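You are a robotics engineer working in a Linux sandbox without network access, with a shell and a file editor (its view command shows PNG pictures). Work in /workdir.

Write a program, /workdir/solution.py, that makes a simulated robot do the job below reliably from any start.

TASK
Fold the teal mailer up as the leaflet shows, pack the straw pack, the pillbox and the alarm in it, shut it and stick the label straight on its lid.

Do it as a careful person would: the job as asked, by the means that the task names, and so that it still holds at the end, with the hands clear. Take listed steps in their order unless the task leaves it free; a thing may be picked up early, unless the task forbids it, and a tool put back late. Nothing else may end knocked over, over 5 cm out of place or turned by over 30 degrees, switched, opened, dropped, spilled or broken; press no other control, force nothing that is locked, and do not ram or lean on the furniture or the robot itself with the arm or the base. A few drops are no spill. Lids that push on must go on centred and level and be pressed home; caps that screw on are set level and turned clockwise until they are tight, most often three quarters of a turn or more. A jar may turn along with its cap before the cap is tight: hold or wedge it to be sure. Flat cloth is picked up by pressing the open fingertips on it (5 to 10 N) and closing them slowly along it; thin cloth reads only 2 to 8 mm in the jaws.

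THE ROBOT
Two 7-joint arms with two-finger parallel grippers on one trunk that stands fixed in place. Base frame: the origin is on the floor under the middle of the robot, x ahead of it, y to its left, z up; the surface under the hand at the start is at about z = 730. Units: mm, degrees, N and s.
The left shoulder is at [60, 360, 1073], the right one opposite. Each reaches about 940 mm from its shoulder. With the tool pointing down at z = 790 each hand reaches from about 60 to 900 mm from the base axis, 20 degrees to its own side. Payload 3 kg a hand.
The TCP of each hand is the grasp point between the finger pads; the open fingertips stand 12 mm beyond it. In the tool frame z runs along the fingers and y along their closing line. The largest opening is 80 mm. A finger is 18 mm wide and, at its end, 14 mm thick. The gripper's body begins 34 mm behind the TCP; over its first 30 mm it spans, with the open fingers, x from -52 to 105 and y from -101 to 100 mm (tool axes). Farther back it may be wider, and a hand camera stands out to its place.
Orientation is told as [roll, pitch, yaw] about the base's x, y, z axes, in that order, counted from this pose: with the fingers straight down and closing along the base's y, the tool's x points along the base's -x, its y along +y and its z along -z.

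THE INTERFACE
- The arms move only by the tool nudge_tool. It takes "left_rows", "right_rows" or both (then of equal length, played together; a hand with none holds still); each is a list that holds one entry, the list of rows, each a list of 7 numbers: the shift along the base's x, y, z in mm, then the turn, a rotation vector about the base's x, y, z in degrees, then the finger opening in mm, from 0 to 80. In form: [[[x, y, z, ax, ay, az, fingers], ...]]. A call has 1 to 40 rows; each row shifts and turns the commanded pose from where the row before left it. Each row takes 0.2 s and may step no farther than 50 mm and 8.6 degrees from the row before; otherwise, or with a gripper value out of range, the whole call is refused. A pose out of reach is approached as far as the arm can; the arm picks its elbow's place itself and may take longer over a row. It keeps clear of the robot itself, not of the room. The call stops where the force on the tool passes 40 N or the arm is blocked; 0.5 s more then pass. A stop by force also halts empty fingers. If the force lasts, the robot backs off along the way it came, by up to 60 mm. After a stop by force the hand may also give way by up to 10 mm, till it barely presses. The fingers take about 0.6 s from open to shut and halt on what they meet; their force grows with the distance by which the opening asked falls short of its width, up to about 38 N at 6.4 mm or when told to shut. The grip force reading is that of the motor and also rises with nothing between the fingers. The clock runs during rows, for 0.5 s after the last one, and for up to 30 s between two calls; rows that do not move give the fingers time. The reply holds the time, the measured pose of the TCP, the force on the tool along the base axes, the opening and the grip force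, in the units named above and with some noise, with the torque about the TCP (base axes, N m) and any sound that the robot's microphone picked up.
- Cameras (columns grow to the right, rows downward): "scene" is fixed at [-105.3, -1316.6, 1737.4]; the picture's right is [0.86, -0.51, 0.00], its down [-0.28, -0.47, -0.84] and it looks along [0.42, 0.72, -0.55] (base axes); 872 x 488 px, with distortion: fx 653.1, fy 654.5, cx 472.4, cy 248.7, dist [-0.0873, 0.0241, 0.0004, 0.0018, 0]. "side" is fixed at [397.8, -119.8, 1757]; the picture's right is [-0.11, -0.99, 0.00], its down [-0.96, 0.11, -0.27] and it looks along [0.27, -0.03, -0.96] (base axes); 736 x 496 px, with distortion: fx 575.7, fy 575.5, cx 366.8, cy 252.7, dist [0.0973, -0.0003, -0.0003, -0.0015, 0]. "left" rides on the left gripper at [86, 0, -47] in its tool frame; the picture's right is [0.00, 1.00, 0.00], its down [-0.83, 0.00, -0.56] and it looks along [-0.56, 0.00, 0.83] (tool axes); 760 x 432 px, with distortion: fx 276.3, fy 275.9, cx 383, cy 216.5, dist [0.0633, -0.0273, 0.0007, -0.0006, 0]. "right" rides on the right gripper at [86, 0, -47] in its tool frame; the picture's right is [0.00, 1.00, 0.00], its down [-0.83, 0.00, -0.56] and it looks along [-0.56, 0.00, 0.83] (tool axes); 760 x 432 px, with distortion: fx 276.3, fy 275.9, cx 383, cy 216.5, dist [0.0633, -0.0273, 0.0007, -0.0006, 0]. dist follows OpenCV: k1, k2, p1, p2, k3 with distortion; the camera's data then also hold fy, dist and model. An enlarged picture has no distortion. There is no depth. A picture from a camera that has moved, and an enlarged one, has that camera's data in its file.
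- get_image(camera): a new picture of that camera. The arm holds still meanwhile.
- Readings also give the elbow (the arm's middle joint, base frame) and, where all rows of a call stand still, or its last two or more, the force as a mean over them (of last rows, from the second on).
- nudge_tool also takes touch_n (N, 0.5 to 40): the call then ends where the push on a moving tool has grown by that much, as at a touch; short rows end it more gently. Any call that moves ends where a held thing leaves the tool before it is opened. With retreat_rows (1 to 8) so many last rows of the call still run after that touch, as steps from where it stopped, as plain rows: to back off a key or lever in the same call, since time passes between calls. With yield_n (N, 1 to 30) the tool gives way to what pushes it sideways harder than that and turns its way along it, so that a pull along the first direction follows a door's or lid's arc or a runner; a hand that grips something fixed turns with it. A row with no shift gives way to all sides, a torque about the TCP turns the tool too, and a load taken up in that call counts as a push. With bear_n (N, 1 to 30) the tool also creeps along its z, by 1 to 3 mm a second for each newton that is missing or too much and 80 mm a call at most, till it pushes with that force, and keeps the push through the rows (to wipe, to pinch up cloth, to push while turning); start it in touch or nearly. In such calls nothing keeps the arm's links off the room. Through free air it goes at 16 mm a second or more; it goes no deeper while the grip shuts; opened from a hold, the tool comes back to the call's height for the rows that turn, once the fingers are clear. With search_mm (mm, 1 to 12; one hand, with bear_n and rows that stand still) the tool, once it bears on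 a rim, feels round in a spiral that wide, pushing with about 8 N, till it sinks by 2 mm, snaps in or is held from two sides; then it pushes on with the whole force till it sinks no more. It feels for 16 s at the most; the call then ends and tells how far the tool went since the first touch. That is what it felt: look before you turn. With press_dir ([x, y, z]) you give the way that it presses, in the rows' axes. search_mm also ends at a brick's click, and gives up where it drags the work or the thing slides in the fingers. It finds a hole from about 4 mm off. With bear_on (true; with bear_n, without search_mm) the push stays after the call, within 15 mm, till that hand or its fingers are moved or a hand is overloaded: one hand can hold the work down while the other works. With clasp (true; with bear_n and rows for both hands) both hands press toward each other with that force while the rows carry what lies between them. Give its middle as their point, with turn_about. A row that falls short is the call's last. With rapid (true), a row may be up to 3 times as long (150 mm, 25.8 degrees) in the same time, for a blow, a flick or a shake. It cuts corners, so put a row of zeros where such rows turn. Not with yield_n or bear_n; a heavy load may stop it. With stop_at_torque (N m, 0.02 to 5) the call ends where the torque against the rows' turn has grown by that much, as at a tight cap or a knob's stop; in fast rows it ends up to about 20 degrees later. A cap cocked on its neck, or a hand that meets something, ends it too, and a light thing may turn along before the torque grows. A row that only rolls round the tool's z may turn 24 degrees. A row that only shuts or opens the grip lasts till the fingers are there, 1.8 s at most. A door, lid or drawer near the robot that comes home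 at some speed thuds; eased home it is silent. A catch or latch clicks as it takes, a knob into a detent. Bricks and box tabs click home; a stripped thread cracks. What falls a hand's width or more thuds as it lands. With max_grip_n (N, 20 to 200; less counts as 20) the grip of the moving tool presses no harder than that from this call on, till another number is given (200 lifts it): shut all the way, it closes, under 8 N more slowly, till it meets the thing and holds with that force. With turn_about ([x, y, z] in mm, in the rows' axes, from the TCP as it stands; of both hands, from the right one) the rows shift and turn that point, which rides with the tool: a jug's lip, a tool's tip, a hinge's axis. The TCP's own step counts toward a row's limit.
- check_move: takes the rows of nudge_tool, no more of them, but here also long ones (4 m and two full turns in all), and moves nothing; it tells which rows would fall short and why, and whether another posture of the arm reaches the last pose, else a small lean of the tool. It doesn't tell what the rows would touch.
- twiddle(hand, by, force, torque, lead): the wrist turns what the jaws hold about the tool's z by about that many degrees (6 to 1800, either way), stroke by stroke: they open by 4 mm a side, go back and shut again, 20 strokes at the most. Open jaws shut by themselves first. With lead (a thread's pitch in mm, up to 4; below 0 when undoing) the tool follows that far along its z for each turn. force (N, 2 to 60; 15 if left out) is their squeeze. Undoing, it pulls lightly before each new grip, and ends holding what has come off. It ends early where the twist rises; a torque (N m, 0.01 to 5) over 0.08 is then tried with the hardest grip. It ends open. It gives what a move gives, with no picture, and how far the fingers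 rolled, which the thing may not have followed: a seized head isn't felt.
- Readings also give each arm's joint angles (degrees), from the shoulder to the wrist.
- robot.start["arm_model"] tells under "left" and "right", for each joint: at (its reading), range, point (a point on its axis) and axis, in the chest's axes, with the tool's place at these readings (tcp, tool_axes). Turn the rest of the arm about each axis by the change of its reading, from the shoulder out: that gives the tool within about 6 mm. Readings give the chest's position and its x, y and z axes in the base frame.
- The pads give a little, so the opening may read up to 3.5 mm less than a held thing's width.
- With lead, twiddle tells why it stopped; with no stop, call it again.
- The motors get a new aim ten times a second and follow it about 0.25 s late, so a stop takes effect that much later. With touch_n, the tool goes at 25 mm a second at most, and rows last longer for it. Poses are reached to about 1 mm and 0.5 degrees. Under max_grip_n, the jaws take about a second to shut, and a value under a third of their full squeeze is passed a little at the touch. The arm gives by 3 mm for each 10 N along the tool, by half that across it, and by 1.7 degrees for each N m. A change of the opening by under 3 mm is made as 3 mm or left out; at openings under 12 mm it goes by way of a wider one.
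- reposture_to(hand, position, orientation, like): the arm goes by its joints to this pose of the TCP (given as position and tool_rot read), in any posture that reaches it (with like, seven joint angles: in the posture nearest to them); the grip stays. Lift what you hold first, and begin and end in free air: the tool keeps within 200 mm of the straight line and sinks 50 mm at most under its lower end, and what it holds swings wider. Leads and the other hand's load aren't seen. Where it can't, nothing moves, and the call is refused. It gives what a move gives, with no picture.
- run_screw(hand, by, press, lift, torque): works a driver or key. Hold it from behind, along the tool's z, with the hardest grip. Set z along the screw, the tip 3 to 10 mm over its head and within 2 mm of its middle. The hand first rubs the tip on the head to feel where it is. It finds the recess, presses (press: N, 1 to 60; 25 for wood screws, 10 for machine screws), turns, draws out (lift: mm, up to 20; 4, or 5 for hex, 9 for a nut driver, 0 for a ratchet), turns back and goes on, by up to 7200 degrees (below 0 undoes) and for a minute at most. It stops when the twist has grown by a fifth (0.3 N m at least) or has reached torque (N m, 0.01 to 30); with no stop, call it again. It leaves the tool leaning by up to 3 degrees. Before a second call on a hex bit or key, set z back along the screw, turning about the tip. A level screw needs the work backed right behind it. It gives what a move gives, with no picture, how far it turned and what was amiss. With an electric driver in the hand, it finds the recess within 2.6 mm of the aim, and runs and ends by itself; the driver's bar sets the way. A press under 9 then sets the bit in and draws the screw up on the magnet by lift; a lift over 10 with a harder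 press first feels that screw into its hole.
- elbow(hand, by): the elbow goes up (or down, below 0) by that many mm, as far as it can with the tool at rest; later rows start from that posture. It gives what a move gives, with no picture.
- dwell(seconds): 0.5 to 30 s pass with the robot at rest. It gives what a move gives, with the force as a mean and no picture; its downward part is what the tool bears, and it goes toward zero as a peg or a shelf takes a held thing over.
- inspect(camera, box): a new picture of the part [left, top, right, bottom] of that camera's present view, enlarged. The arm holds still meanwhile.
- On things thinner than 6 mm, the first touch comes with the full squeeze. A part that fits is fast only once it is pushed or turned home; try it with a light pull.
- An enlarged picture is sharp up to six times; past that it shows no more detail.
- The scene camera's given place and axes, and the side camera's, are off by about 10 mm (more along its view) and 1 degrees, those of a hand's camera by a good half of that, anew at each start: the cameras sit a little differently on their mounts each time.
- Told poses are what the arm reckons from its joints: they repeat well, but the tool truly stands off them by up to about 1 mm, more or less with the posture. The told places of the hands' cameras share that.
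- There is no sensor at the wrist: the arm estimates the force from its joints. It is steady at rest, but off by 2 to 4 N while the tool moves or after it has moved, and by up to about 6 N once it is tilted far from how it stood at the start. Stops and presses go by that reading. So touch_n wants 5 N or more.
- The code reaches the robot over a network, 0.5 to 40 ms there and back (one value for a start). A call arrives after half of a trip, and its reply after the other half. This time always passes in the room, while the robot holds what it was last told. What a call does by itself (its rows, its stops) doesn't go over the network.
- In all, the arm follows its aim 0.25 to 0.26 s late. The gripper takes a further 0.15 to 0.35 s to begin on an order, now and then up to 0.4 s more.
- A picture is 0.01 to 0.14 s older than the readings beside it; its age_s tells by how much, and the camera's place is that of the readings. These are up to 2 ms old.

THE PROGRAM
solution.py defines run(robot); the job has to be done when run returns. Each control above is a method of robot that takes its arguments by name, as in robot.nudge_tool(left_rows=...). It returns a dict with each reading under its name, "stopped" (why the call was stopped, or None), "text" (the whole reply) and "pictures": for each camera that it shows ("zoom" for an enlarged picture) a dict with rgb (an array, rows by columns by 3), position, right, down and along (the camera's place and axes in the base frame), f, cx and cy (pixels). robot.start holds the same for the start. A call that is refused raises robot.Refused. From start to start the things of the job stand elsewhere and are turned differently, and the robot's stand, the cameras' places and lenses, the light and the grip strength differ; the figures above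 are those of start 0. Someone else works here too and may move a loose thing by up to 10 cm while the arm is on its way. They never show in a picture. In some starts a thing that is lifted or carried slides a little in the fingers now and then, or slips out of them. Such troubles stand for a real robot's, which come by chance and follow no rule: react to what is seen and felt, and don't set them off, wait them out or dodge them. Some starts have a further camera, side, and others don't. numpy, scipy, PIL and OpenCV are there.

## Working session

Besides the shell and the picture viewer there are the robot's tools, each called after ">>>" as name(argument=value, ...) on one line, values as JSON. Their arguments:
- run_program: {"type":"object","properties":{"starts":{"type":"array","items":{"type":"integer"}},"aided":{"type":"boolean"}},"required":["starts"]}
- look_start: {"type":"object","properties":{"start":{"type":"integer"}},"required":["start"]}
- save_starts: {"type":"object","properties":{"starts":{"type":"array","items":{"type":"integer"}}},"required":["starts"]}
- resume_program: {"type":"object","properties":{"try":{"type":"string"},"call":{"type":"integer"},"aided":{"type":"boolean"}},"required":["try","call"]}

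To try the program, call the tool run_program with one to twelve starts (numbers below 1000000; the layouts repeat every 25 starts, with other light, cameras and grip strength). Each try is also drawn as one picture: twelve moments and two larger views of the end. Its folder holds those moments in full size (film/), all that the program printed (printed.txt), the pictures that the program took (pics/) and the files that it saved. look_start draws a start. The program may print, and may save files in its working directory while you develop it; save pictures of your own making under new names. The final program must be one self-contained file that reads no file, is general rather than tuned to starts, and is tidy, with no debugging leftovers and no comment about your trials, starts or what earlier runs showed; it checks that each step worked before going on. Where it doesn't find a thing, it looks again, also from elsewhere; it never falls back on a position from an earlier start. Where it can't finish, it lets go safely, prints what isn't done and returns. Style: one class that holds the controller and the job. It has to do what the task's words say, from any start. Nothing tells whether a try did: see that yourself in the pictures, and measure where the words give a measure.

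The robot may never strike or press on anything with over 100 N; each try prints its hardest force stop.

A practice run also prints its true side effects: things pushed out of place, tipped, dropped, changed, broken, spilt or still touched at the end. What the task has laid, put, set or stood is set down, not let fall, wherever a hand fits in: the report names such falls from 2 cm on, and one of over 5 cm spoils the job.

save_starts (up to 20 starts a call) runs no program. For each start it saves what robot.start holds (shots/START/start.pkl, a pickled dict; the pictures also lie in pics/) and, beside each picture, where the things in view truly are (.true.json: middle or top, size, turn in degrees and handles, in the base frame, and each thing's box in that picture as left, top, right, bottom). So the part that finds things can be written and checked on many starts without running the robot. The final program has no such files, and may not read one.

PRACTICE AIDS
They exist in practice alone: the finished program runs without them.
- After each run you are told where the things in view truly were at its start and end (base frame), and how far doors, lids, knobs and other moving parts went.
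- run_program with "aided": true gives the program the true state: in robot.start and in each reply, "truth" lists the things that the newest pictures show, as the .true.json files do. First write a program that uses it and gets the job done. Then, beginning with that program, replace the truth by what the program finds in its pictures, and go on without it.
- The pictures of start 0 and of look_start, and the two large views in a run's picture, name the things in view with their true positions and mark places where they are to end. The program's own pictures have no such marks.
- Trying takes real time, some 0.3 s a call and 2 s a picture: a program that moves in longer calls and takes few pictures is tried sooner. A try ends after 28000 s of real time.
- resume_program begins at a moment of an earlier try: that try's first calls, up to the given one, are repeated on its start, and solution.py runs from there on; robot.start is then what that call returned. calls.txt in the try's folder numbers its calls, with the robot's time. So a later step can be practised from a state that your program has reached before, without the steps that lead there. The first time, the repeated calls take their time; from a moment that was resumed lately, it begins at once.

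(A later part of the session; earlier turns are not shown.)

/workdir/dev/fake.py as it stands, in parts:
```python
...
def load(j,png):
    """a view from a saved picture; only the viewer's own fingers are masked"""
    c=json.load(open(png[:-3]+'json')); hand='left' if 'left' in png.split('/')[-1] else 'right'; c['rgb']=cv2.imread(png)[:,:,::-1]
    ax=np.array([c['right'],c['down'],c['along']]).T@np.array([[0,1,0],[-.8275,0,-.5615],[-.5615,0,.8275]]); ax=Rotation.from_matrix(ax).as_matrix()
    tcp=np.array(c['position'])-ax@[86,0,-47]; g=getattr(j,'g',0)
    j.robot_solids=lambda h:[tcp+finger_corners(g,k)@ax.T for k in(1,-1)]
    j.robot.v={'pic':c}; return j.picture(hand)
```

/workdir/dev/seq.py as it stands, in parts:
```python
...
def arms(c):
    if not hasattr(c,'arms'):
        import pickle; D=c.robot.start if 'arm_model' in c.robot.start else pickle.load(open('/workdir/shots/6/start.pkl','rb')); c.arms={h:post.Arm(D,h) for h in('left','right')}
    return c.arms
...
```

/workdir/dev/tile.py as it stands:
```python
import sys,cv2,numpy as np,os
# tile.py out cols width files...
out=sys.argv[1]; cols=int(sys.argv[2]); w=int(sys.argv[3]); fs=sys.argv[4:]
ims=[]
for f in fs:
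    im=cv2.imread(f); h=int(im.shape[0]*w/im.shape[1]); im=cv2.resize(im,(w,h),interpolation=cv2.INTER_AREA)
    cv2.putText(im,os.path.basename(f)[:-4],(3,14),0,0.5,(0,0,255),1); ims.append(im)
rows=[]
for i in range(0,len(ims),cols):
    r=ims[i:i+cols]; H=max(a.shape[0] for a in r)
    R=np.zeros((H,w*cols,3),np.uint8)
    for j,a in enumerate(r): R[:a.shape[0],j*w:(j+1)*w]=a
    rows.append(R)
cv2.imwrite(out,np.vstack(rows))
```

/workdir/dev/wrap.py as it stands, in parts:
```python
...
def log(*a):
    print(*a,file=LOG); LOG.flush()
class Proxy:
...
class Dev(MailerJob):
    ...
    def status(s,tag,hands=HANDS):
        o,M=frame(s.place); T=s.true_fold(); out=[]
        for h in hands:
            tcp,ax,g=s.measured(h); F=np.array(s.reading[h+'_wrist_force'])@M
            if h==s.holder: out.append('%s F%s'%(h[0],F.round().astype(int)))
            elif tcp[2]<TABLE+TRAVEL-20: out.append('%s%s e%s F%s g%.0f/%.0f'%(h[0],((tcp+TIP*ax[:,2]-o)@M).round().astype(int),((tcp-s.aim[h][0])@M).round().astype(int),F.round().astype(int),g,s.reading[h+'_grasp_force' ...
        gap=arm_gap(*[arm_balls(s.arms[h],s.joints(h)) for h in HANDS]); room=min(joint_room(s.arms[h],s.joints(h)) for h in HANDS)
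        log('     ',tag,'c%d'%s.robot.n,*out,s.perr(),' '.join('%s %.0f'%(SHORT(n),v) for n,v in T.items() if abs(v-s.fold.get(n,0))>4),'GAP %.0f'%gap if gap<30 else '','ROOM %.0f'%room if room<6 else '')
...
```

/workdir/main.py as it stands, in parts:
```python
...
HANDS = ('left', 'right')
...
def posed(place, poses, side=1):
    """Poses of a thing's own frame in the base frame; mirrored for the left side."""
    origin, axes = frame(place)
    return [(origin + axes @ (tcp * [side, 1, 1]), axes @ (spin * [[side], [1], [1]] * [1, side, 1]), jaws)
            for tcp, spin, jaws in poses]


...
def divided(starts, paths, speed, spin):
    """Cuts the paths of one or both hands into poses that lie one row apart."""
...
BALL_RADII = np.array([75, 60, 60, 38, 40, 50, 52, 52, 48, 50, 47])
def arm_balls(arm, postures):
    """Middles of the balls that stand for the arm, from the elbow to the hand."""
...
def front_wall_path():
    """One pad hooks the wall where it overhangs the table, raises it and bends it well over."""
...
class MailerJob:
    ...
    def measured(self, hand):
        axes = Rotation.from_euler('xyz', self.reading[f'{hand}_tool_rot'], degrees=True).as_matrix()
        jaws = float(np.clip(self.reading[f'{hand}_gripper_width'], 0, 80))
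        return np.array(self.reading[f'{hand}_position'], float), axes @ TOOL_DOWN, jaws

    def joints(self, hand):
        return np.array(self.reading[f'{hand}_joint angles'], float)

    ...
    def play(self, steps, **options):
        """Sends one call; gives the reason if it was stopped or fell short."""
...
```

View /workdir/runs/067_start5/film.png

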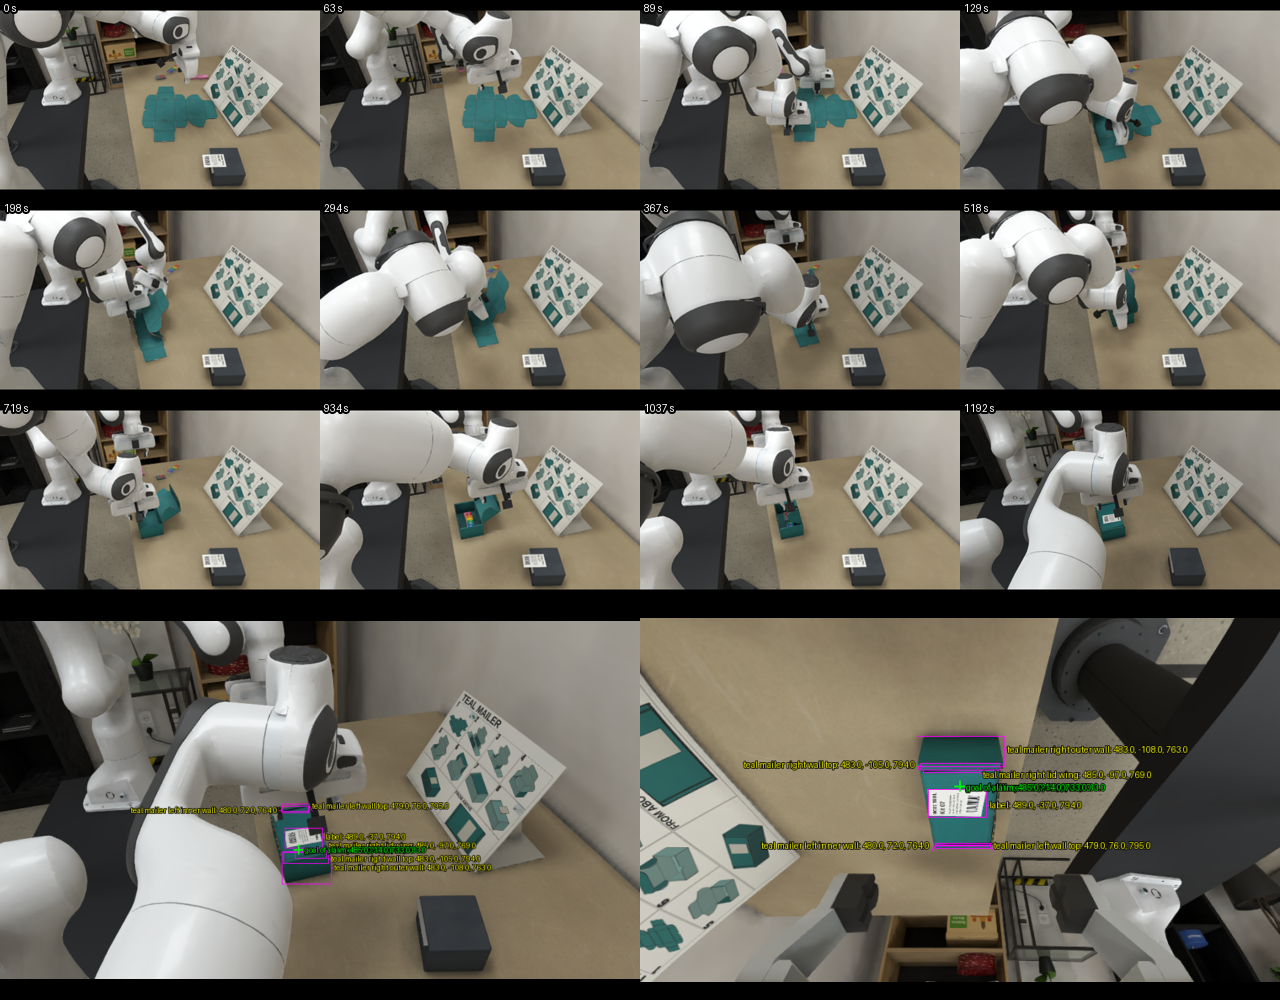

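```bash
cd /workdir; grep -v "^      z\|find" runs/067_start7/log.txt | sed -n '/STEP 2/,$p' | cut -c1-250; echo ------; sed -n '/STEP 3/,$p' runs/067_start1/log.txt | cut -c1-250; tail -4 runs/067_start1/calls.txt | cut -c1-300
```

```text
STEP 2 raise the front wall call 62 t 106.4
   push [451.1 -76.2 -94.1] -> [402. -60. -90.]
      STOP call 68 stopped in row 6 (right hand): the force on the tool passed its limit at 40 N (the readings are from after the stop); the commande
   INTERRUPTED stopped in row 6 (right hand): the force on the tool passed its limit at 40 N (the readings are from ['push_blank:1761', 'touch_table:1081', 'move:1040']
      at c68 l[-159  -78    0] e[0 0 0] F[-2  1 -1] g0/23 r[158  78   0] e[0 0 0] F[0 0 2] g0/0 [-1.3  0.2  0. ]   
   look c73 t121 [451.  -75.9 -94.1] err [-1.   0.4  0.1] share 1.00  cpu 1
   push [451.  -75.9 -94.1] -> [402. -60. -90.]
      felt {'left': np.float64(-0.0), 'right': np.float64(-0.3)} [8.5, 5.7]
      pushed c82 l[-154  -73    3] e[-1  0  1] F[0 1 0] g0/24 r[153  74   3] e[0 0 0] F[-2  1  1] g0/25 [-0.5  6.5 -1.5]   
   look c87 t142 [408.1 -60.6 -91.6] err [-1.1  0.4  0.1] share 1.00  cpu 1
      bear c96 r F[ 4 -6 24] [-1.   0.4  0. ]   
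      approach c98 l[-59 -87  20] e[-1  0  0] F[0 0 0] g80/0 r F[ 3 -6 24] [-1.1  0.4  0.1]   
      touch c99 l[-59 -74   6] e[-1  0 -1] F[-1  1  0] g80/0 r F[ 3 -5 24] [-1.1  0.4  0.1]   
      STOP call 100 stopped in row 22 (right hand): the force on the tool passed its limit at 40 N (the readings are from after the stop); the command
   INTERRUPTED stopped in row 22 (right hand): the force on the tool passed its limit at 40 N (the readings are fro ['action:1853', 'crease:1838', 'follow_path:1832', 'strokes:1055', 'work:1051', 'move:1040']
      at c100 l[-60 -55  50] e[0 0 0] F[-2 -1 -1] g63/1 r F[-1  2  2] [-2.  13.3 -3.7] fw 32  
   look c106 t178 [421.4 -59.8 -95.5] err [-0.8  0.1  0.2] share 0.99 *fw 22/19 cpu 1
      bear c113 r F[ 2 -4 24] [-0.7  0.1  0.1]   
      approach c115 l[-58 -88  20] e[ 0 -1 -1] F[-2 -1  0] g80/0 r F[ 2 -3 24] [-0.8  0.3  0.2]   
      touch c116 l[-58 -74   6] e[0 0 0] F[-1  0  0] g80/0 r F[ 2 -3 24] [-0.8  0.6 -0. ]   
      STOP call 117 stopped in row 20 (right hand): the force on the tool passed its limit at 40 N (the readings are from after the stop); the command
   INTERRUPTED stopped in row 20 (right hand): the force on the tool passed its limit at 40 N (the readings are fro ['action:1853', 'crease:1838', 'follow_path:1832', 'strokes:1055', 'work:1051', 'move:1040']
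      at c117 l[-59 -59  44] e[0 0 0] F[-2 -1 -1] g74/0 r F[-2  3  5] [-1.2  7.5 -2. ] fw 28  
      SHORT call 118 left  row 1 (row 1: the arm would meet the other arm; short by 18.0 mm and 0.0 degrees)
   look c118 t202 [421.4 -59.8 -95.5] err [-2.  18.5 -6.3] share 0.99 *fw 85/39 cpu 0
FAILED raise the front wall RuntimeError('left hand out of reach, approached as far as the arm can')
      SHORT call 119 left  row 1 (row 1: the arm would meet the other arm; short by 22.0 mm and 0.0 degrees)
END call 119 t 203.2 real 269
------
STEP 3 raise the back wall call 54 t 122.3
      pinch c58 r F[0 0 1] [ 0.9 -0.   0.1] lfe -9 rfe -9  
      approach c60 l[-129  213  133] e[0 0 0] F[-1  2  0] g80/0 r F[0 1 0] [ 0.7 -1.1 -0. ] lfe -9 rfe -9  
      enter c62 l[-83 172 116] e[-1  0  0] F[-1  1  1] g80/0 r F[1 0 1] [15.  -0.3  1.3] fw 76 lfe -9 rfe -9  
      pinch c63 l[-84 172 116] e[-1  0  0] F[-1  1  1] g3/22 r F[1 0 1] [17.  -0.3  0.5] lfe -9 rfe -9  
      bend c65 l[-106   39   79] e[-2  4  6] F[ 0  8 18] g3/22 r F[ 2 -4  2] [ 0.1 -2.8  1.1] lbe -8 bw 142 lfe -9 l -97  
      right c67 l[-105   73  117] e[-1  0  1] F[ 1 -1  5] g3/22 r F[-2  0  0] [-0.  -0.1  0.6] lfe -9 lbe -10 l 25 bw 67 rfe -9  
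      ease c69 l[-105   74  120] e[-1  1  1] F[-1  2  4] g3/22 r F[-1 -1  1] [ 0.4 -1.2  0.3] lfe -9 lbe -10 l -9 bw 82 rfe -9  
      leave c72 r F[-1 -1 -1] [ 0.4 -0.8  0.2] lfe -9 bw 82 rfe -9 l -6 lbe -10  
      feel c74 r F[ 0  0 -1] [ 0.4 -0.8  0.2] lfe -9 rfe -9 l -6 lbe -10  
      SHORT call 77 right row 5 (row 5: the arm would meet the other arm; short by 10.0 mm and 0.0 degrees)
   look c77 t200 [459.6   1.9 -92.8] err [ 0.4 -1.1 -0. ] share 0.89 fw 86/83 *bw 84/81 *l -12/-6 rfe 0/-9 lfe 0/-9 lbe 0/-10 cpu 0
FAILED raise the back wall RuntimeError('right hand out of reach, approached as far as the arm can')
      SHORT call 78 right row 1 (row 1: the arm would meet the other arm; short by 19.0 mm and 0.0 degrees)
END call 78 t 201.3 real 302
75 197.8 s nudge_tool
76 199.0 s nudge_tool
77 200.5 s nudge_tool
78 201.3 s nudge_tool
```

```bash
cd /workdir; sed -n '/STEP 1/,/STEP 2/p' runs/067_start8/log.txt | cut -c1-250; grep "look" runs/067_start8/log.txt | sed -n '3,12p'| cut -c1-200; sed -n '/STEP 8/,$p' runs/067_start8/log.txt | cut -c1-250
```

```text
STEP 1 make room call 13 t 12.4
   plan edge 428.0 536.0 leaflet [914.  24. -88.] blank [ 585.   -21.5 -127.2] wall [508. -20. -80.] tray [543.   0. -90.] lid [503.  60. -90.]
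   look c16 t35 [ 584.5  -21.3 -127.3] err [-0.3  0.5  0.3] share 0.98  cpu 0
STEP 2 raise the front wall call 16 t 35.3
   look c53 t117 [516.  -18.2 -82.8] err [ 1.3 -0.2  0.2] share 0.90 *fw 85/85 rfe 0/-6 lfe 0/-6 cpu 1
   look c79 t194 [515.9 -20.  -82.9] err [-0.   0.1 -0.1] share 0.77 fw 84/83 *bw 82/81 *l -8/-7 rfe 0/-6 rbe 0/-12 lfe 0/-6 lbe 0/-12 cpu 1
   look c91 t212 [543.4   1.8 -90.2] err [1.8 0.6 0.2] share 0.78 fw 85/85 bw 80/80 l -6/-5 rfe 0/-6 rbe 0/-12 lfe 0/-6 lbe 0/-12 cpu 0
   look c113 t264 [542.9   2.3 -90.6] err [1.3 0.2 0.6] share 0.81 fw 85/85 bw 81/82 l -3/-4 rfe 0/-6 *rbe 92/89 lfe 0/-6 lbe 0/-12 cpu 1
   look c131 t311 [543.    2.  -90.4] err [0.  1.  0.4] share 0.86 fw 78/78 bw 81/82 l -3/-4 *rfe 92/92 rbe 93/89 lfe 0/-6 lbe 0/-12 cpu 1
   look c151 t358 [551.5   3.5 -92.8] err [ 0.4  0.6 -0.2] share 0.90 fw 78/78 bw 64/65 l -3/-3 rfe 92/92 rbe 92/89 lfe 0/-6 *lbe 90/88 cpu 1
   look c173 t392 [551.8   3.9 -93. ] err [ 0.9  0.2 -0. ] share 0.87 fw 78/78 bw 64/65 l -2/-3 rfe 92/92 rbe 92/89 lfe 0/-6 lbe 91/88 cpu 0
   look c192 t424 [551.8   3.4 -92.9] err [ 0.4  0.2 -0.1] share 0.90 fw 78/78 bw 64/65 l -2/-3 rfe 93/92 rbe 91/89 lfe 0/-6 lbe 91/88 cpu 0
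   look c211 t472 [553.3   3.2 -93.1] err [ 0.3 -0.3  0.1] share 0.95 fw 76/76 bw 64/65 l -2/-3 rfe 93/92 rbe 91/89 *lfe 97/91 lbe 90/88 cpu 1
   look c255 t575 [537.9  -1.2 -96.4] err [-0.2  0.1  0.4] share 0.79 fw 85/84 bw 67/69 l -1/-3 rfe 94/89 rbe 91/83 *row 52/52 *rwt 70/40 *riw 87/67 lfe 98/91 lbe 91/88 cpu 1
STEP 8 roll the right side over call 211 t 471.8
      pinch c221 l F[0 0 1] [-0.4  1.1  0.4] lfe 91 fw 84  
      approach c223 l F[ 0  0 -1] r[249 -14  27] e[1 1 0] F[ 0  2 -1] g0/29 [-0.3  1.1  0.4] lfe 91 fw 84 bw 69  
      wedge c225 l F[-1 -1  0] r[222 -15   9] e[ 1  0 -1] F[1 1 0] g0/29 [-1.8  0.6 -0. ] lfe 91 fw 84 low 5 bw 70  
      lift c227 l F[0 0 4] r[157 -21  92] e[1 0 0] F[ 0  3 -1] g0/29 [-0.4  1.8  0.6] riw 7 lfe 91 fw 91 rwt 8 row 58  
      over c228 l F[-2  0  5] r[ 92 -20  54] e[2 0 1] F[1 3 0] g80/0 [-1.   1.1  0.3] rwt 67 row 90 lfe 91 riw 23 fw 90 rbe 96  
      feel c229 l F[-1  1  5] r[ 92 -20  55] e[2 0 1] F[0 2 0] g80/0 [-0.7  1.1  0.4] rwt 68 row 90 lfe 91 riw 22 fw 90 rbe 97  
      down c233 r[ 83 -22  30] e[1 0 1] F[-1  1  0] g44/1 [8.8 0.7 1.5] riw 70 row 90 rwt 67 fw 85 bw 70 lfe 91  
      feel c234 r[ 91 -22  26] e[2 1 0] F[0 1 0] g11/12 [0.7 3.  0.1] riw 114 row 90 rwt 62 fw 85 bw 69 lfe 91  
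      bear c235 r[ 89 -20  22] e[0 0 0] F[ 1 -2 28] g14/27 [-0.3  3.1  0.4] rfe 89 riw 114 row 90 rwt 58 fw 85 bw 69 lfe 91  
      bear c237 r[ 88 -19  22] e[0 0 0] F[ 3 -4 29] g23/4 [2.9 4.2 0.6] riw 103 row 90 rwt 60 fw 85 bw 68 lfe 91  
      feel c238 r[ 90 -20  22] e[ 1  2 -3] F[ 1  3 19] g16/31 [-0.8  5.7 -0.7] rfe 89 riw 112 row 90 rwt 61 fw 85 lfe 91  
      bear c239 r[ 90 -21  22] e[0 0 0] F[ 3  1 29] g15/28 [-1.8  5.6 -0.7] rfe 89 riw 114 row 90 rwt 60 fw 85 lfe 91  
      bear c241 r[ 89 -20  22] e[0 0 0] F[ 5 -7 28] g23/6 [ 4.9  5.3 -0.5] riw 98 row 90 rwt 64 fw 85 lfe 91  
      feel c242 r[ 90 -20  21] e[ 1  1 -4] F[ 3  1 17] g16/27 [-1.5  7.1 -1.4] rfe 89 riw 110 row 90 rwt 64 fw 84 lfe 91  
      bear c243 r[ 90 -20  21] e[0 0 0] F[ 6 -1 29] g14/25 [-3.2  7.1 -1.1] rfe 89 riw 114 row 90 rwt 62 fw 84 lfe 91  
      bear c245 r[ 88 -19  21] e[0 0 0] F[ 5 -6 27] g23/5 [ 3.8  6.4 -0.4] rfe 89 riw 97 row 89 rwt 66 fw 84 lfe 91  
      feel c246 r[ 91 -20  21] e[ 1  2 -4] F[ 4  3 19] g14/25 [-1.5  7.6 -1.3] rfe 89 riw 111 row 90 rwt 65 fw 84 lfe 91  
      bear c247 r[ 90 -20  21] e[0 0 0] F[ 3  2 29] g14/23 [-2.5  8.  -1.4] rfe 89 riw 113 row 90 rwt 64 fw 84 lfe 91  
      bear c249 r[ 89 -20  21] e[0 0 0] F[ 3 -5 28] g23/4 [ 3.8  6.4 -0.4] rfe 89 riw 98 row 89 rwt 66 fw 84 lfe 91  
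      leave c251 r[192 -40 118] e[  2   0 -12] F[0 0 0] g36/0 [  5.5 -14.7  -3.1] rwt 40 riw 67 row 52 rfe 89 rbe 83 fw 84 bw 69  
   look c255 t575 [537.9  -1.2 -96.4] err [-0.2  0.1  0.4] share 0.79 fw 85/84 bw 67/69 l -1/-3 rfe 94/89 rbe 91/83 *row 52/52 *rwt 70/40 *riw 87/67 lfe 98/91 lbe 91/88 cpu 1
      pinch c259 l F[-1 -1  0] [-0.4  1.2  0.6] lfe 91 rfe 89  
      approach c261 l F[0 0 0] r[248 -15  26] e[0 0 0] F[ 0  2 -2] g0/26 [-0.4  1.1  0.4] lfe 91 rwt 40 rfe 89 riw 67  
      wedge c263 l F[ 0 -1 -1] r[221 -15  10] e[-1  0  0] F[ 0  2 -3] g0/26 [-1.4  1.   0.1] lfe 91 low 5 rwt 40 rfe 89 riw 67  
      lift c265 l F[1 0 6] r[156 -21  92] e[0 1 0] F[-1  3 -2] g0/25 [0.7 1.6 0.6] lfe 91 fw 91 rwt 40 riw 67 rfe 89 rbe 83  
      over c266 l F[1 0 6] r[ 90 -20  53] e[0 0 0] F[ 1  1 -2] g80/0 [0.7 1.6 0.6] riw 67 rfe 89 lfe 91 rwt 40 fw 91 rbe 83  
      feel c267 l F[1 0 6] r[ 90 -20  54] e[0 0 0] F[ 0  1 -2] g80/0 [0.7 1.6 0.6] riw 67 rfe 89 lfe 91 rwt 40 fw 91 rbe 83  
      STOP call 271 stopped in row 10 (right hand): the held thing left the tool; the commanded pose is now the measured one
      down c272 r[ 82 -22  29] e[0 0 0] F[-1  1 -1] g46/5 [-30.6   3.6  -1.5] rfe 86 row 47 rwt 32 bw 72  
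      feel c273 r[ 89 -22  26] e[0 0 1] F[-1  1  1] g37/36 [-24.8   1.9  -0.1] rfe 82 row 57 riw 148 rwt -37 bw 72  
      bear c274 r[ 87 -21  24] e[0 0 0] F[ 0  0 30] g36/34 [-26.2   2.2   0.3] rfe 81 riw 141 rwt -28 rbe 79 bw 72  
      bear c276 r[ 85 -20  24] e[0 0 0] F[ 5 -3 27] g36/32 [-25.9   2.2   0.3] rfe 80 riw 141 rwt -28 rbe 78 bw 72  
      feel c277 r[ 85 -21  23] e[-4  1 -2] F[-7  4 20] g36/32 [-25.9   2.2   0.3] rfe 80 riw 141 rwt -28 rbe 80 bw 72  
      bear c278 r[ 86 -21  23] e[0 0 0] F[-3  3 29] g36/32 [-25.2   2.3   0.3] rfe 80 riw 141 rwt -27 rbe 82  
      bear c280 r[ 85 -20  23] e[0 0 0] F[ 5 -3 28] g36/31 [-25.9   2.2   0.3] rfe 80 riw 142 rwt -28 rbe 86  
      feel c281 r[ 86 -20  23] e[-3  2 -2] F[-8  4 20] g35/30 [-24.6   2.4   0.9] rfe 80 riw 141 rwt -27 rbe 87  
      bear c282 r[ 87 -20  22] e[0 0 0] F[-5  4 28] g35/29 [-24.6   2.4   0.9] rfe 80 riw 141 rwt -26  
      bear c284 r[ 85 -19  22] e[0 0 0] F[ 4 -4 30] g35/30 [-25.4   3.8   0.5] rfe 81 riw 142 rwt -28  
      feel c285 r[ 87 -20  22] e[-3  2 -3] F[-6  6 19] g35/30 [-24.2   2.4   0.3] rfe 80 riw 142 rwt -27  
      bear c286 r[ 87 -20  22] e[0 0 0] F[-1  2 31] g35/30 [-24.2   2.4   0.3] rfe 80 riw 142 rwt -27  
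      bear c288 r[ 86 -20  22] e[0 0 0] F[ 7 -4 29] g35/36 [-25.    2.9   0.5] rfe 81 riw 145 rwt -30  
      leave c290 r[191 -40 118] e[  1   0 -12] F[0 1 0] g40/18 [ 87.9 -78.9  31.2] rfe 81 riw 133 rwt -29  
      SOUND call 292 heard: thud
   look c300 t669 [537.9  -1.2 -96.4] err [ 195.  -312.   -41.6] share 0.00 fw 85/83 bw 67/70 l -1/-3 rfe 94/81 rbe 91/89 *row 90/52 *rwt 90/-29 *riw 90/133 lfe 98/91 lbe 91/88 cpu 6
FAILED roll the right side over RuntimeError('the mailer does not look as it should')
END call 300 t 669.2 real 782
```

```bash
cd /workdir; sed -n '/STEP 6/,/STEP 8/p' runs/067_start8/log.txt | cut -c1-250; sed -n '/STEP 2/,/STEP 3/p' runs/067_start8/log.txt | cut -c1-200;  sed -n '/STEP 2/,/STEP 3/p' runs/067_start1/log.txt | cut -c1-200; ls runs/067_start7/film runs/067_start1/film; sed -n 64,70p runs/067_start7/calls.txt
```

```text
STEP 6 fold in the left back ear call 131 t 310.6
      bear c139 r F[ 3 -4 20] [-0.4  0.5 -0. ] rbe 89  
      approach c141 l[-128   31   31] e[ 0 -1  1] F[ 0  0 -2] g72/0 r F[ 2 -4 19] [-0.5  0.5  0.1] lbe -10 rbe 89  
      bend c142 l[-37  33  36] e[ 0 -1  0] F[-2 -1  0] g34/0 r F[ 3 -3 19] [-0.7  0.5  0.2] lbe 149 bw 69 rbe 89  
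      ease c144 l[-91  29  45] e[-1 -2  2] F[-2 -1  3] g34/1 r F[ 1  0 22] [-1.   4.1 -0.8] lbe 68 rbe 89 lfe -6 bw 50  
      STOP call 145 stopped in row 1 (left hand): the force on the tool passed its limit at 40 N (the readings are from after the stop); the commanded
   INTERRUPTED stopped in row 1 (left hand): the force on the tool passed its limit at 40 N (the readings are from  ['in_place:1825', 'crease:1838', 'follow_path:1832', 'strokes:1055', 'work:1051', 'move:1040']
      at c145 l[-90  30  48] e[0 0 0] F[-1  0  0] g0/1 r F[1 1 1] [-1.   8.5 -2.4] lbe 89 rbe 89 lfe -6  
   look c151 t358 [551.5   3.5 -92.8] err [ 0.4  0.6 -0.2] share 0.90 fw 78/78 bw 64/65 l -3/-3 rfe 92/92 rbe 92/89 lfe 0/-6 *lbe 90/88 cpu 1
STEP 7 fold in the left front ear call 151 t 358.2
      find pillbox 1 [677. 228. 169.] err [-1.  0. -2.]
      find pillbox 1 [683.8 227.5 170.5] err [ 5.8 -0.5 -0.5]
      find pillbox 1 [679.  228.5 171. ] err [1.  0.5 0. ]
      feel c165 l[-229  135    8] e[0 1 0] F[0 1 1] g50/0 [0.8 0.1 0. ] lfe -6  
      feel c167 l[-229  135   19] e[ 0  1 -1] F[ 0  1 -1] g31/37 [0.8 0.1 0. ] lfe -6  
   park pillbox [679.  228.5 171. ] -> [598. 436.  90.]
      STOP call 168 stopped in row 5 (left hand): the held thing left the tool; the commanded pose is now the measured one
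   INTERRUPTED the item slipped out of the fingers ['park:1702', 'set_down:1693', 'check_hold:1679']
      at c169 l[-416   26   41] e[0 0 1] F[0 0 1] g0/29 [ 0.4  0.6 -0.2]   
   look c173 t392 [551.8   3.9 -93. ] err [ 0.9  0.2 -0. ] share 0.87 fw 78/78 bw 64/65 l -2/-3 rfe 92/92 rbe 92/89 lfe 0/-6 lbe 91/88 cpu 0
      find pillbox 1 [720. 216.  -2.] err [ 0. -1.  1.]
      find pillbox 1 [721.  216.8  -4. ] err [ 1.  -0.2 -1. ]
      feel c181 l[-221  157    7] e[ 0 -1 -1] F[0 1 0] g50/0 [ 1.3 -0.3  0.2]   
      feel c183 l[-222  158   19] e[ 0  0 -1] F[ 0  0 -2] g31/37 [ 1.3 -0.3  0.2]   
   park pillbox [721.  216.8 176. ] -> [598. 436. 270.]
      feel c185 l[-435   24   15] e[-1  1  0] F[-1  0 -1] g31/37 [ 0.9  0.2 -0. ]   
      feel c186 l[-434   24    7] e[-1  1 -1] F[-1  1  0] g31/37 [ 0.9  0.2 -0. ]   
   look c192 t424 [551.8   3.4 -92.9] err [ 0.4  0.2 -0.1] share 0.90 fw 78/78 bw 64/65 l -2/-3 rfe 93/92 rbe 91/89 lfe 0/-6 lbe 91/88 cpu 0
      bear c200 r F[ 2 -6 21] [0.6 0.7 0.1]   
      approach c202 l[-100  -84   27] e[ 1 -1  0] F[-1 -1  2] g0/29 r F[ 1 -5 19] [0.5 0.7 0.2] lfe -6  
      bend c203 l[-72 -31  29] e[0 0 0] F[-2  1  0] g0/29 r F[ 2 -3 21] [0.1 1.7 0.1] lfe 153  
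      leave c205 l[-117  -26  101] e[ 0 -1  0] F[ 0  0 -2] g0/28 r F[ 0 -2 20] [0.3 1.7 0.1] lfe 91  
   look c211 t472 [553.3   3.2 -93.1] err [ 0.3 -0.3  0.1] share 0.95 fw 76/76 bw 64/65 l -2/-3 rfe 93/92 rbe 91/89 *lfe 97/91 lbe 90/88 cpu 1
STEP 8 roll the right side over call 211 t 471.8
STEP 2 raise the front wall call 16 t 35.3
   push [ 584.5  -21.3 -127.3] -> [508. -20. -80.]
      felt {'left': np.float64(0.2), 'right': np.float64(-0.3)} [6.5, 5.0]
      z [1.9 1.3] [-0.3  0.5  0.3]
      z [0.8 1.5] [-0.3  0.5  0.3]
      z [0.9 1.6] [ 0.4 -0.1 -1. ]
      z [1.9 1.1] [ 2.4  0.6 -1. ]
      z [1.4 1.1] [ 1.9  1.1 -1. ]
      pushed c28 l[-153   75    3] e[0 1 0] F[0 0 0] g0/28 r[153 -73   2] e[ 0  0 -1] F[2 2 0] g0/27 [ 2.2  1.3 -1. ]   
   look c33 t65 [509.4 -21.6 -81.2] err [0.4 0.  0.2] share 1.00  cpu 1
      bear c41 r F[ 7 -6 25] [-0.5  1.1  0.2]   
      approach c43 l[-58 -87  20] e[ 0  0 -1] F[-1  0  0] g80/0 r F[ 5 -5 25] [-0.4  1.2  0.2]   
      touch c44 l[-58 -73   6] e[ 0  0 -1] F[-1 -1 -1] g80/0 r F[ 5 -4 24] [-0.4  1.4  0.2]   
      lift c45 l[-58 -37  53] e[0 0 0] F[-1 -4  2] g30/1 r F[ 4  2 23] [-0.9  7.8 -1.4] fw 82  
      bend c46 l[-57   7  32] e[0 0 4] F[-1 -6 12] g31/2 r F[ 3  2 23] [-0.9  7.8 -1.4] rfe -12 lfe -12 fw 141  
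      leave c48 l[-59 -51 100] e[-1  1 -1] F[0 0 0] g30/0 r F[ 4  2 23] [-0.9  7.8 -1.4] rfe -6 fw 85 lfe -6  
   look c53 t117 [516.  -18.2 -82.8] err [ 1.3 -0.2  0.2] share 0.90 *fw 85/85 rfe 0/-6 lfe 0/-6 cpu 1
STEP 3 raise the back wall call 53 t 117.0
STEP 2 raise the front wall call 16 t 38.0
   push [586.3  12.2 -77.3] -> [450.   0. -90.]
      felt {'left': np.float64(-0.4), 'right': np.float64(0.4)} [3.5, 6.8]
      z [2.1 2.1] [1.  0.1 0. ]
      z [0.8 1.9] [1.  0.1 0. ]
      z [1.2 0.8] [ 0.4  5.9 -1.5]
      z [1.5 1.4] [ 0.2  5.8 -1.8]
      pushed c28 l[-154  -73    3] e[-1  0  0] F[0 0 1] g0/18 r[153  73   3] e[0 0 1] F[1 0 0] g0/14 [ 0.1  6.5 -1.5]   
   look c33 t68 [455.7   0.9 -91.7] err [0.9 0.8 0.1] share 0.99  cpu 1
      bear c42 r F[ 3 -5 25] [1.1 0.8 0.1]   
      approach c44 l[-59 -88  20] e[-1  0  0] F[0 0 1] g80/0 r F[ 3 -5 25] [1.2 0.8 0.1]   
      touch c45 l[-58 -74   6] e[ 0 -1 -1] F[ 0 -1  0] g80/0 r F[ 3 -4 25] [ 0.9  0.8 -0. ]   
      lift c46 l[-58 -39  53] e[ 0 -2 -1] F[ 1 -3  2] g30/2 r F[ 3 -2 23] [ 0.   4.8 -1.1] fw 84  
      bend c47 l[-57   5  31] e[ 1 -2  3] F[ 0 -4 11] g30/2 r F[ 3 -2 25] [ 0.   4.8 -1.1] rfe -15 lfe -15 fw 143  
      leave c49 l[-58 -53 100] e[ 0 -1 -2] F[0 1 0] g30/0 r F[ 1 -1 24] [-0.2  4.8 -1. ] rfe -9 fw 86 lfe -9  
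   look c54 t122 [459.6   1.9 -92.8] err [ 0.9  1.  -0. ] share 0.89 *fw 86/86 rfe 0/-9 lfe 0/-9 cpu 1
STEP 3 raise the back wall call 54 t 122.3
runs/067_start1/film:
00_0s.png
01_13s.png
02_44s.png
03_54s.png
04_68s.png
05_80s.png
06_98s.png
07_119s.png
08_137s.png
09_158s.png
10_185s.png
11_201s.png

runs/067_start7/film:
00_0s.png
01_36s.png
02_49s.png
03_68s.png
04_80s.png
05_97s.png
06_109s.png
07_124s.png
08_138s.png
09_166s.png
10_185s.png
11_203s.png
64 111.6 s reposture_to
65 113.6 s nudge_tool
66 114.8 s nudge_tool
67 116.3 s nudge_tool
68 117.8 s nudge_tool
69 118.7 s nudge_tool
70 119.6 s nudge_tool
```

```bash
cd /workdir; python dev/tile.py /tmp/m.png 2 700 runs/067_start7/film/1[01]_* runs/067_start1/film/1[01]_*
```

```text
(no output)
```

View /tmp/m.png

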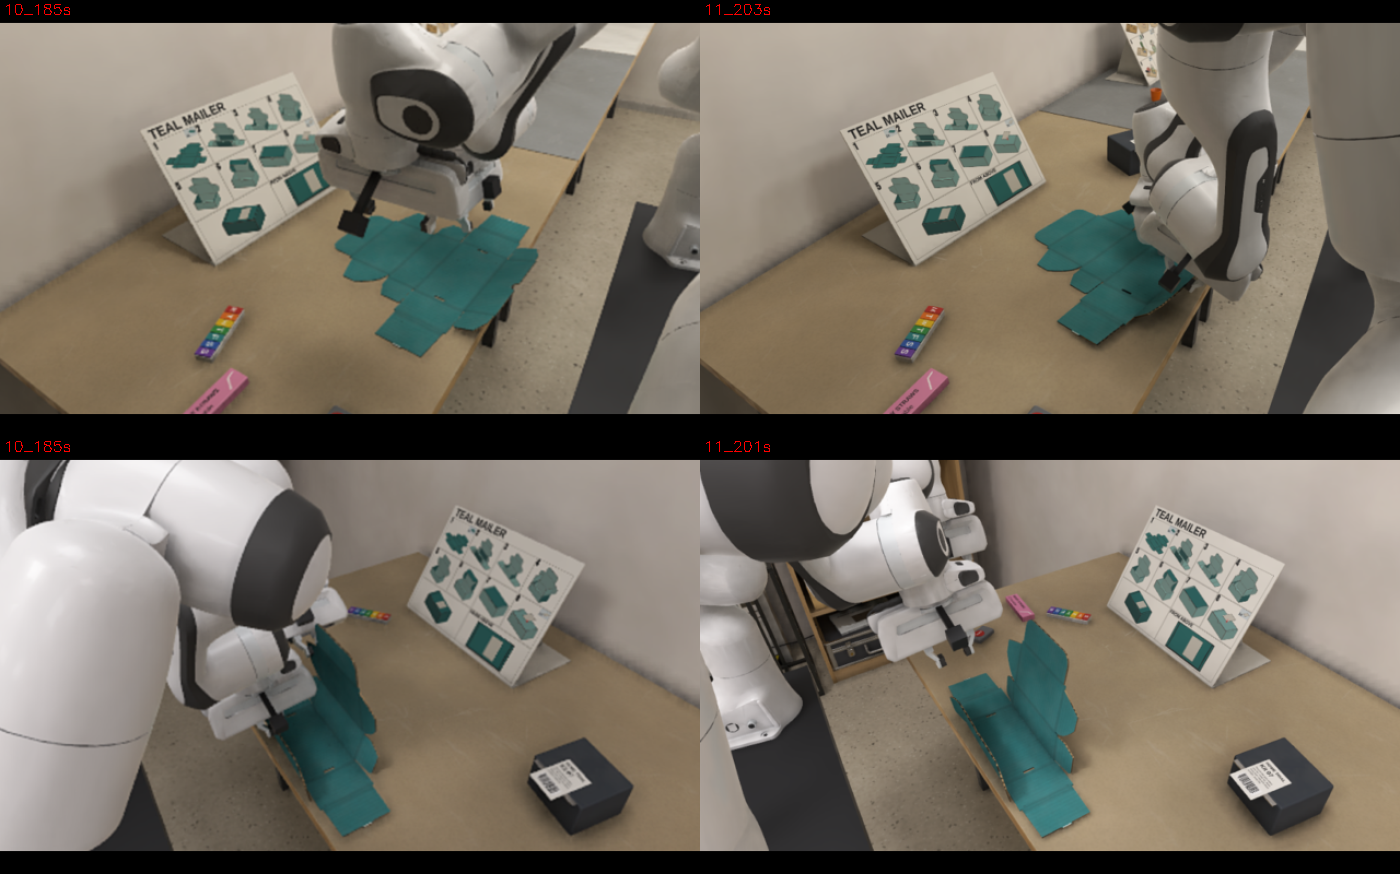

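```bash
cd /workdir; cat > solution.py <<'E'
import sys; sys.path.insert(0,'/workdir/dev')
from wrap import *
def run(robot):
    p=Proxy(robot); d=pickle.load(open('/workdir/runs/067_start7/state_02.pkl','rb')); j=Dev.__new__(Dev); j.__dict__.update(d); j.robot=p; j.reading=robot.start
    j.place=np.array([408.1,-60.6,-91.6]); j.aim={h:j.measured(h) for h in HANDS}; path=front_wall_path()
    j.aim['left']=posed(j.place,path['touch'][0],-1)[-1]
    for s in path['lift'][0]:
        r=j.play(divided(j.aim,{'left':posed(j.place,[s],-1)},3,8)); j.status('x')
        B={h:arm_balls(j.arms[h],j.joints(h)) for h in HANDS}; dd=np.linalg.norm(B['left'][:,None]-B['right'][None],axis=-1)-BALL_RADII[:,None]-BALL_RADII
        log(j.joints('left'),j.joints('right'),round(dd.min()),np.array(np.unravel_index(dd.argmin(),dd.shape)),j.reading['right_ft_torque'],j.reading['left_ft_torque'])
        if r: break
E
```

```text
(no output)
```

>>> resume_program(try="067_start7", call=99, aided=true)

```text
start 7: the program ran to its end; ended at 178 s after 11 calls; force stops 1, the hardest at 40 N; side effects: kit box is still touched; kit box front is still touched; kit box right side is still touched; picture: runs/068_start7/film.png
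truly, at the start (base frame, mm): teal mailer middle [451.0, -75.0, 731.0], turned -94.0 degrees; straw pack middle [593.0, 173.0, 738.0], turned -101.0 degrees; teal mailer inside top [455.0, -75.0, 733.0], turned -94.0 degrees; pillbox middle [715.0, 296.0, 738.0], turned 106.0 degrees; alarm middle [525.0, 284.0, 737.0], turned -1.0 degrees; label middle [631.0, -442.0, 805.0], turned -120.0 degrees; teal mailer right back ear middle [525.0, -193.0, 731.0], turned to 0.0 degrees (shut 90.0, open 0.0); teal mailer right lid wing middle [608.0, -192.0, 731.0], turned to 0.0 degrees (shut 90.0, open 0.0); teal mailer right outer wall middle [442.0, -200.0, 731.0], turned to -0.0 degrees (shut 90.0, open 0.0); teal mailer right wall top middle [440.0, -235.0, 731.0], turned to -0.0 degrees (shut 90.0, open 0.0); teal mailer right inner wall middle [438.0, -268.0, 731.0], turned to -0.0 degrees (shut 90.0, open 0.0); teal mailer back wall middle [534.0, -81.0, 731.0], turned to -0.0 degrees (shut 90.0, open 0.0); teal mailer lid middle [615.0, -87.0, 731.0], turned to -0.0 degrees (shut 90.0, open 0.0); teal mailer tuck flap middle [693.0, -92.0, 731.0], turned to -0.0 degrees (shut 90.0, open 0.0); teal mailer left inner wall middle [465.0, 118.0, 731.0], turned to -0.0 degrees (shut 90.0, open 0.0); teal mailer right front ear middle [362.0, -182.0, 731.0], turned to -0.0 degrees (shut 90.0, open 0.0)
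truly, at the end (base frame, mm): teal mailer middle [413.0, -58.0, 731.0], turned -93.0 degrees; straw pack middle [621.0, 412.0, 738.0], turned -90.0 degrees; teal mailer inside top [417.0, -59.0, 733.0], turned -93.0 degrees; pillbox middle [715.0, 296.0, 738.0], turned 106.0 degrees; alarm middle [441.0, 349.0, 737.0], turned -91.0 degrees; label middle [631.0, -442.0, 805.0], turned -120.0 degrees; teal mailer right outer wall middle [407.0, -183.0, 731.0], turned to -0.0 degrees (shut 90.0, open 0.0); teal mailer right back ear middle [489.0, -175.0, 732.0], turned to 0.4 degrees (shut 90.0, open 0.0); teal mailer front wall middle [358.0, -56.0, 762.0], turned to 83.1 degrees (shut 90.0, open 0.0); teal mailer right wall top middle [405.0, -218.0, 731.0], turned to 0.6 degrees (shut 90.0, open 0.0); teal mailer left front ear middle [364.0, 57.0, 761.0], turned to 0.4 degrees (shut 90.0, open 0.0); teal mailer right front ear middle [353.0, -168.0, 761.0], turned to 0.0 degrees (shut 90.0, open 0.0); teal mailer right inner wall middle [404.0, -252.0, 732.0], turned to -0.0 degrees (shut 90.0, open 0.0); teal mailer left outer wall middle [419.0, 66.0, 732.0], turned to 0.1 degrees (shut 90.0, open 0.0); teal mailer back wall middle [496.0, -63.0, 732.0], turned to 0.1 degrees (shut 90.0, open 0.0); teal mailer left wall top middle [421.0, 101.0, 732.0], turned to -0.0 degrees (shut 90.0, open 0.0)
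truly, parts that move: teal mailer right back ear turns from 90 (shut) to 0 (open) degrees: 0 at the start, 0 to 0.4 on the way, 0.4 at the end; teal mailer right lid wing turns from 90 (shut) to 0 (open) degrees: 0 at the start, 0 to 0 on the way, 0 at the end; teal mailer right outer wall turns from 90 (shut) to 0 (open) degrees: -0 at the start, -0.1 to -0 on the way, -0 at the end; teal mailer right wall top turns from 90 (shut) to 0 (open) degrees: -0 at the start, -0 to 0.6 on the way, 0.6 at the end; teal mailer right inner wall turns from 90 (shut) to 0 (open) degrees: -0 at the start, -0 to -0 on the way, -0 at the end; teal mailer back wall turns from 90 (shut) to 0 (open) degrees: -0 at the start, -0 to 3.3 on the way, 0.1 at the end; teal mailer lid turns from 90 (shut) to 0 (open) degrees: -0 at the start, -0 to -0 on the way, 0 at the end; teal mailer tuck flap turns from 90 (shut) to 0 (open) degrees: -0 at the start, -0 to -0 on the way, -0 at the end
```

```bash
cd /workdir; cat runs/068_start7/log.txt | cut -c1-220
```

```text
      x c1 l[-59 -72  10] e[-1 -1 -1] F[-3 -1 -2] g80/0 r[100  24   5] e[0 0 0] F[ 3 -5 25] g80/0 [-1.6  1.1 -0.3]   
[ 22.5  29.8  24.7 138.4 -90.2  23.6  38.4] [ -22.9   36.9   41.3  138.2  -36.2   33.2 -128.6] 103 [9 5] [-0.15, -0.13, -0.12] [-0.21, 0.09, 0.0]
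      x c2 l[-58 -72  15] e[ 0 -1 -1] F[-3 -2 -2] g80/0 r[100  24   5] e[0 0 0] F[ 3 -4 24] g80/0 [-1.6  1.4 -0.6] fw 7  
[ 22.3  29.   25.  138.8 -89.1  23.5  37.4] [ -22.8   36.9   41.3  138.2  -36.2   33.1 -128.5] 101 [9 5] [-0.18, -0.13, -0.13] [-0.08, 0.07, -0.16]
      x c3 l[-59 -70  20] e[-1 -1 -2] F[-4 -2 -4] g80/0 r[100  25   5] e[0 1 0] F[ 2 -3 23] g80/0 [-1.7  2.4 -0.6] fw 11  
[ 21.9  28.   25.3 139.3 -87.8  23.3  36. ] [ -22.8   36.8   41.3  138.2  -36.1   33.1 -128.4] 99 [9 5] [-0.18, -0.18, -0.24] [-0.17, 0.1, -0.18]
      x c4 l[-59 -69  26] e[-1 -2 -3] F[-4 -3 -3] g80/0 r[100  25   5] e[0 1 0] F[ 2 -2 24] g80/0 [-1.7  2.9 -0.8] fw 13  
[ 21.4  27.   25.7 139.7 -86.2  23.2  34.4] [ -22.9   36.8   41.3  138.2  -36.1   33.  -128.3] 98 [9 5] [-0.18, -0.28, -0.33] [-0.15, -0.06, -0.3]
      x c5 l[-60 -65  36] e[-1 -2 -2] F[-5 -5 -3] g80/0 r[99 26  6] e[0 2 1] F[ 2 -2 25] g80/0 [-2.2  3.6 -0.9] fw 18  
[ 20.6  25.3  26.3 140.4 -83.3  22.8  31.5] [ -22.9   36.7   41.3  138.2  -36.    33.  -128.2] 94 [9 5] [-0.16, -0.24, -0.44] [0.01, 0.2, -0.21]
      x c6 l[-60 -58  45] e[-2 -1 -1] F[-3 -4 -3] g80/0 r[99 26  5] e[0 2 0] F[ 2 -1 24] g80/0 [-2.2  4.1 -0.9] fw 34  
[ 19.6  24.   26.8 140.6 -81.   22.6  28.8] [ -22.8   36.8   41.2  138.1  -36.1   32.9 -128.1] 91 [9 5] [-0.15, -0.19, -0.45] [-0.01, 0.03, -0.07]
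      x c7 l[-59 -54  51] e[-1 -1 -2] F[-1 -3 -4] g75/2 r[99 26  5] e[0 2 0] F[ 3 -1 25] g80/0 [-2.2  4.3 -1.2] fw 45  
[ 19.   23.2  27.2 140.7 -79.2  22.6  26.6] [ -22.7   36.9   41.1  138.1  -36.1   32.9 -128.1] 88 [9 5] [-0.1, -0.2, -0.48] [-0.15, 0.07, 0.02]
      x c8 l[-59 -51  53] e[-1 -1 -1] F[-1 -5  0] g64/2 r[99 26  5] e[0 2 0] F[ 2 -1 24] g80/0 [-2.2  4.6 -1.2] fw 54  
[ 16.3  23.5  28.9 140.6 -71.7  21.7  18.6] [ -22.7   36.9   41.1  138.   -36.2   32.9 -128. ] 82 [9 5] [-0.16, -0.21, -0.53] [-0.08, -0.09, -0.06]
      x c9 l[-59 -47  54] e[-1 -1 -1] F[-2 -4 -1] g53/2 r[99 26  5] e[0 2 0] F[ 2  0 23] g80/0 [-2.2  5.3 -1.2] fw 63  
[ 13.5  24.1  31.  140.4 -65.1  21.5  11.5] [ -22.7   36.9   41.1  138.   -36.1   32.9 -128. ] 78 [9 5] [-0.16, -0.22, -0.46] [-0.17, 0.07, -0.03]
      x c10 l[-58 -43  54] e[ 0 -1 -1] F[-1 -4  0] g41/2 r[99 26  5] e[0 2 0] F[ 2 -1 24] g80/0 [-2.2  5.3 -1.2] fw 73  
[ 10.3  25.4  33.7 139.7 -58.5  22.5   4.3] [ -22.7   36.9   41.1  138.   -36.2   32.9 -128. ] 74 [9 5] [-0.16, -0.22, -0.49] [-0.27, 0.01, 0.0]
      x c11 l[-58 -38  53] e[ 0 -1  0] F[-1 -4  1] g31/2 r[99 26  5] e[0 2 0] F[ 2  0 24] g80/0 [-2.2  5.3 -1.2] fw 83  
[  6.4  27.1  36.9 138.6 -52.2  24.1  -3.2] [ -22.7   36.9   41.1  138.   -36.2   32.9 -128. ] 71 [9 5] [-0.14, -0.24, -0.46] [-0.2, -0.08, -0.05]
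```

```bash
cd /workdir; ls runs/067_start5/pics | head -8; ls runs/067_start5/pics | wc -l; cat runs/067_start5/pics/$(ls runs/067_start5/pics | grep json | sed -n 20p); grep -n get_image runs/067_start5/calls.txt | awk -F'[: ]' '{printf "%s ",$2}'; ls runs/067_start5/pics | grep png | tr '\n' ' ' | cut -c1-1500
```

```text
000_left.json
000_left.png
000_right.json
000_right.png
000_scene.json
000_scene.png
000_side.json
000_side.png
242
{"position": [448.7, -268.0, 1021.8], "right": [-1.0, 0.0034, -0.0033], "down": [0.0, 0.6919, 0.722], "along": [0.0046, 0.722, -0.6919], "f": 276.3, "cx": 383.0, "cy": 216.5, "fy": 275.9, "dist": [0.0633, -0.0273, 0.0007, -0.0006, 0], "model": "radial", "age_s": 0.022}3 4 6 7 9 10 12 13 15 16 19 21 32 33 50 51 68 69 94 95 107 108 130 131 148 149 169 170 188 189 217 218 251 252 265 266 286 287 304 305 322 323 326 328 334 335 342 343 346 348 354 355 362 363 366 370 371 373 374 377 378 380 381 386 388 392 393 395 396 399 400 402 403 410 412 414 416 420 421 423 424 429 432 433 444 445 450 452 454 456 458 460 462 464 468 469 471 472 475 476 479 481 483 489 490 497 498 514 515 543 544 546 553 565 566 600 601 000_left.png 000_right.png 000_scene.png 000_side.png 003_left.png 004_right.png 007_left.png 008_right.png 011_left.png 012_right.png 014_left.png 015_right.png 018_left.png 019_right.png 023_left.png 025_left.png 039_left.png 040_right.png 062_left.png 063_right.png 086_left.png 087_right.png 118_left.png 119_right.png 132_left.png 133_right.png 159_left.png 160_right.png 179_left.png 180_right.png 202_left.png 203_right.png 223_left.png 224_right.png 255_left.png 256_right.png 291_left.png 292_right.png 306_left.png 307_right.png 328_left.png 329_right.png 347_left.png 348_right.png 366_left.png 367_right.png 371_left.png 373_left.png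 379_left.png 380_right.png 387_left.png 388_right.png 391_left.png 393_left.png 400_left.png 401_right.png 408_left.png 409_right.png 412_left.png 416_left.png 417_right.png 419_left.png 420_right.png 423_left.png 424_right.png 427_left.png 428_right.png 433_left.png 435_left.png 439_left.png 440_right.png 442_left.png 443_right.png 446_left.png 447_right.png 449_left.png 450_right.png 457_left.png 459_left.png 462_left.png 464_left.png 468_left.png 469_right.png 471_left.png 472_right.png 477_left.png 480_left.png 481_right.png 492_left.png 493_right.png 499_left.png 501_left.png 503_left.png 505_left.png 507_left.png 509_left.png 511_left.png 513_left.png 517_left.png 518_right.png 520_left.png 521_right.png 524_left.png 525_right.png 528_left.png 530_left.png 532_left.png 539_left.png 540_right.png 547_left.png 548_right.png 565_left.png 5
```

```bash
cd /workdir; df -h . | tail -1; ls runs/067_start5/pics | grep png | tail -14 | tr '\n' ' '; P=runs/067_start5/pics; python dev/tile.py /tmp/m.png 2 760 $P/408_left.png $P/409_right.png $P/499_left.png $P/501_left.png $P/532_left.png $P/539_left.png
```

```text
/dev/vda        252G  2.6G   79G   4% /
539_left.png 540_right.png 547_left.png 548_right.png 565_left.png 566_right.png 595_left.png 596_right.png 598_right.png 605_left.png 617_left.png 618_right.png 653_left.png 654_right.png 
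```

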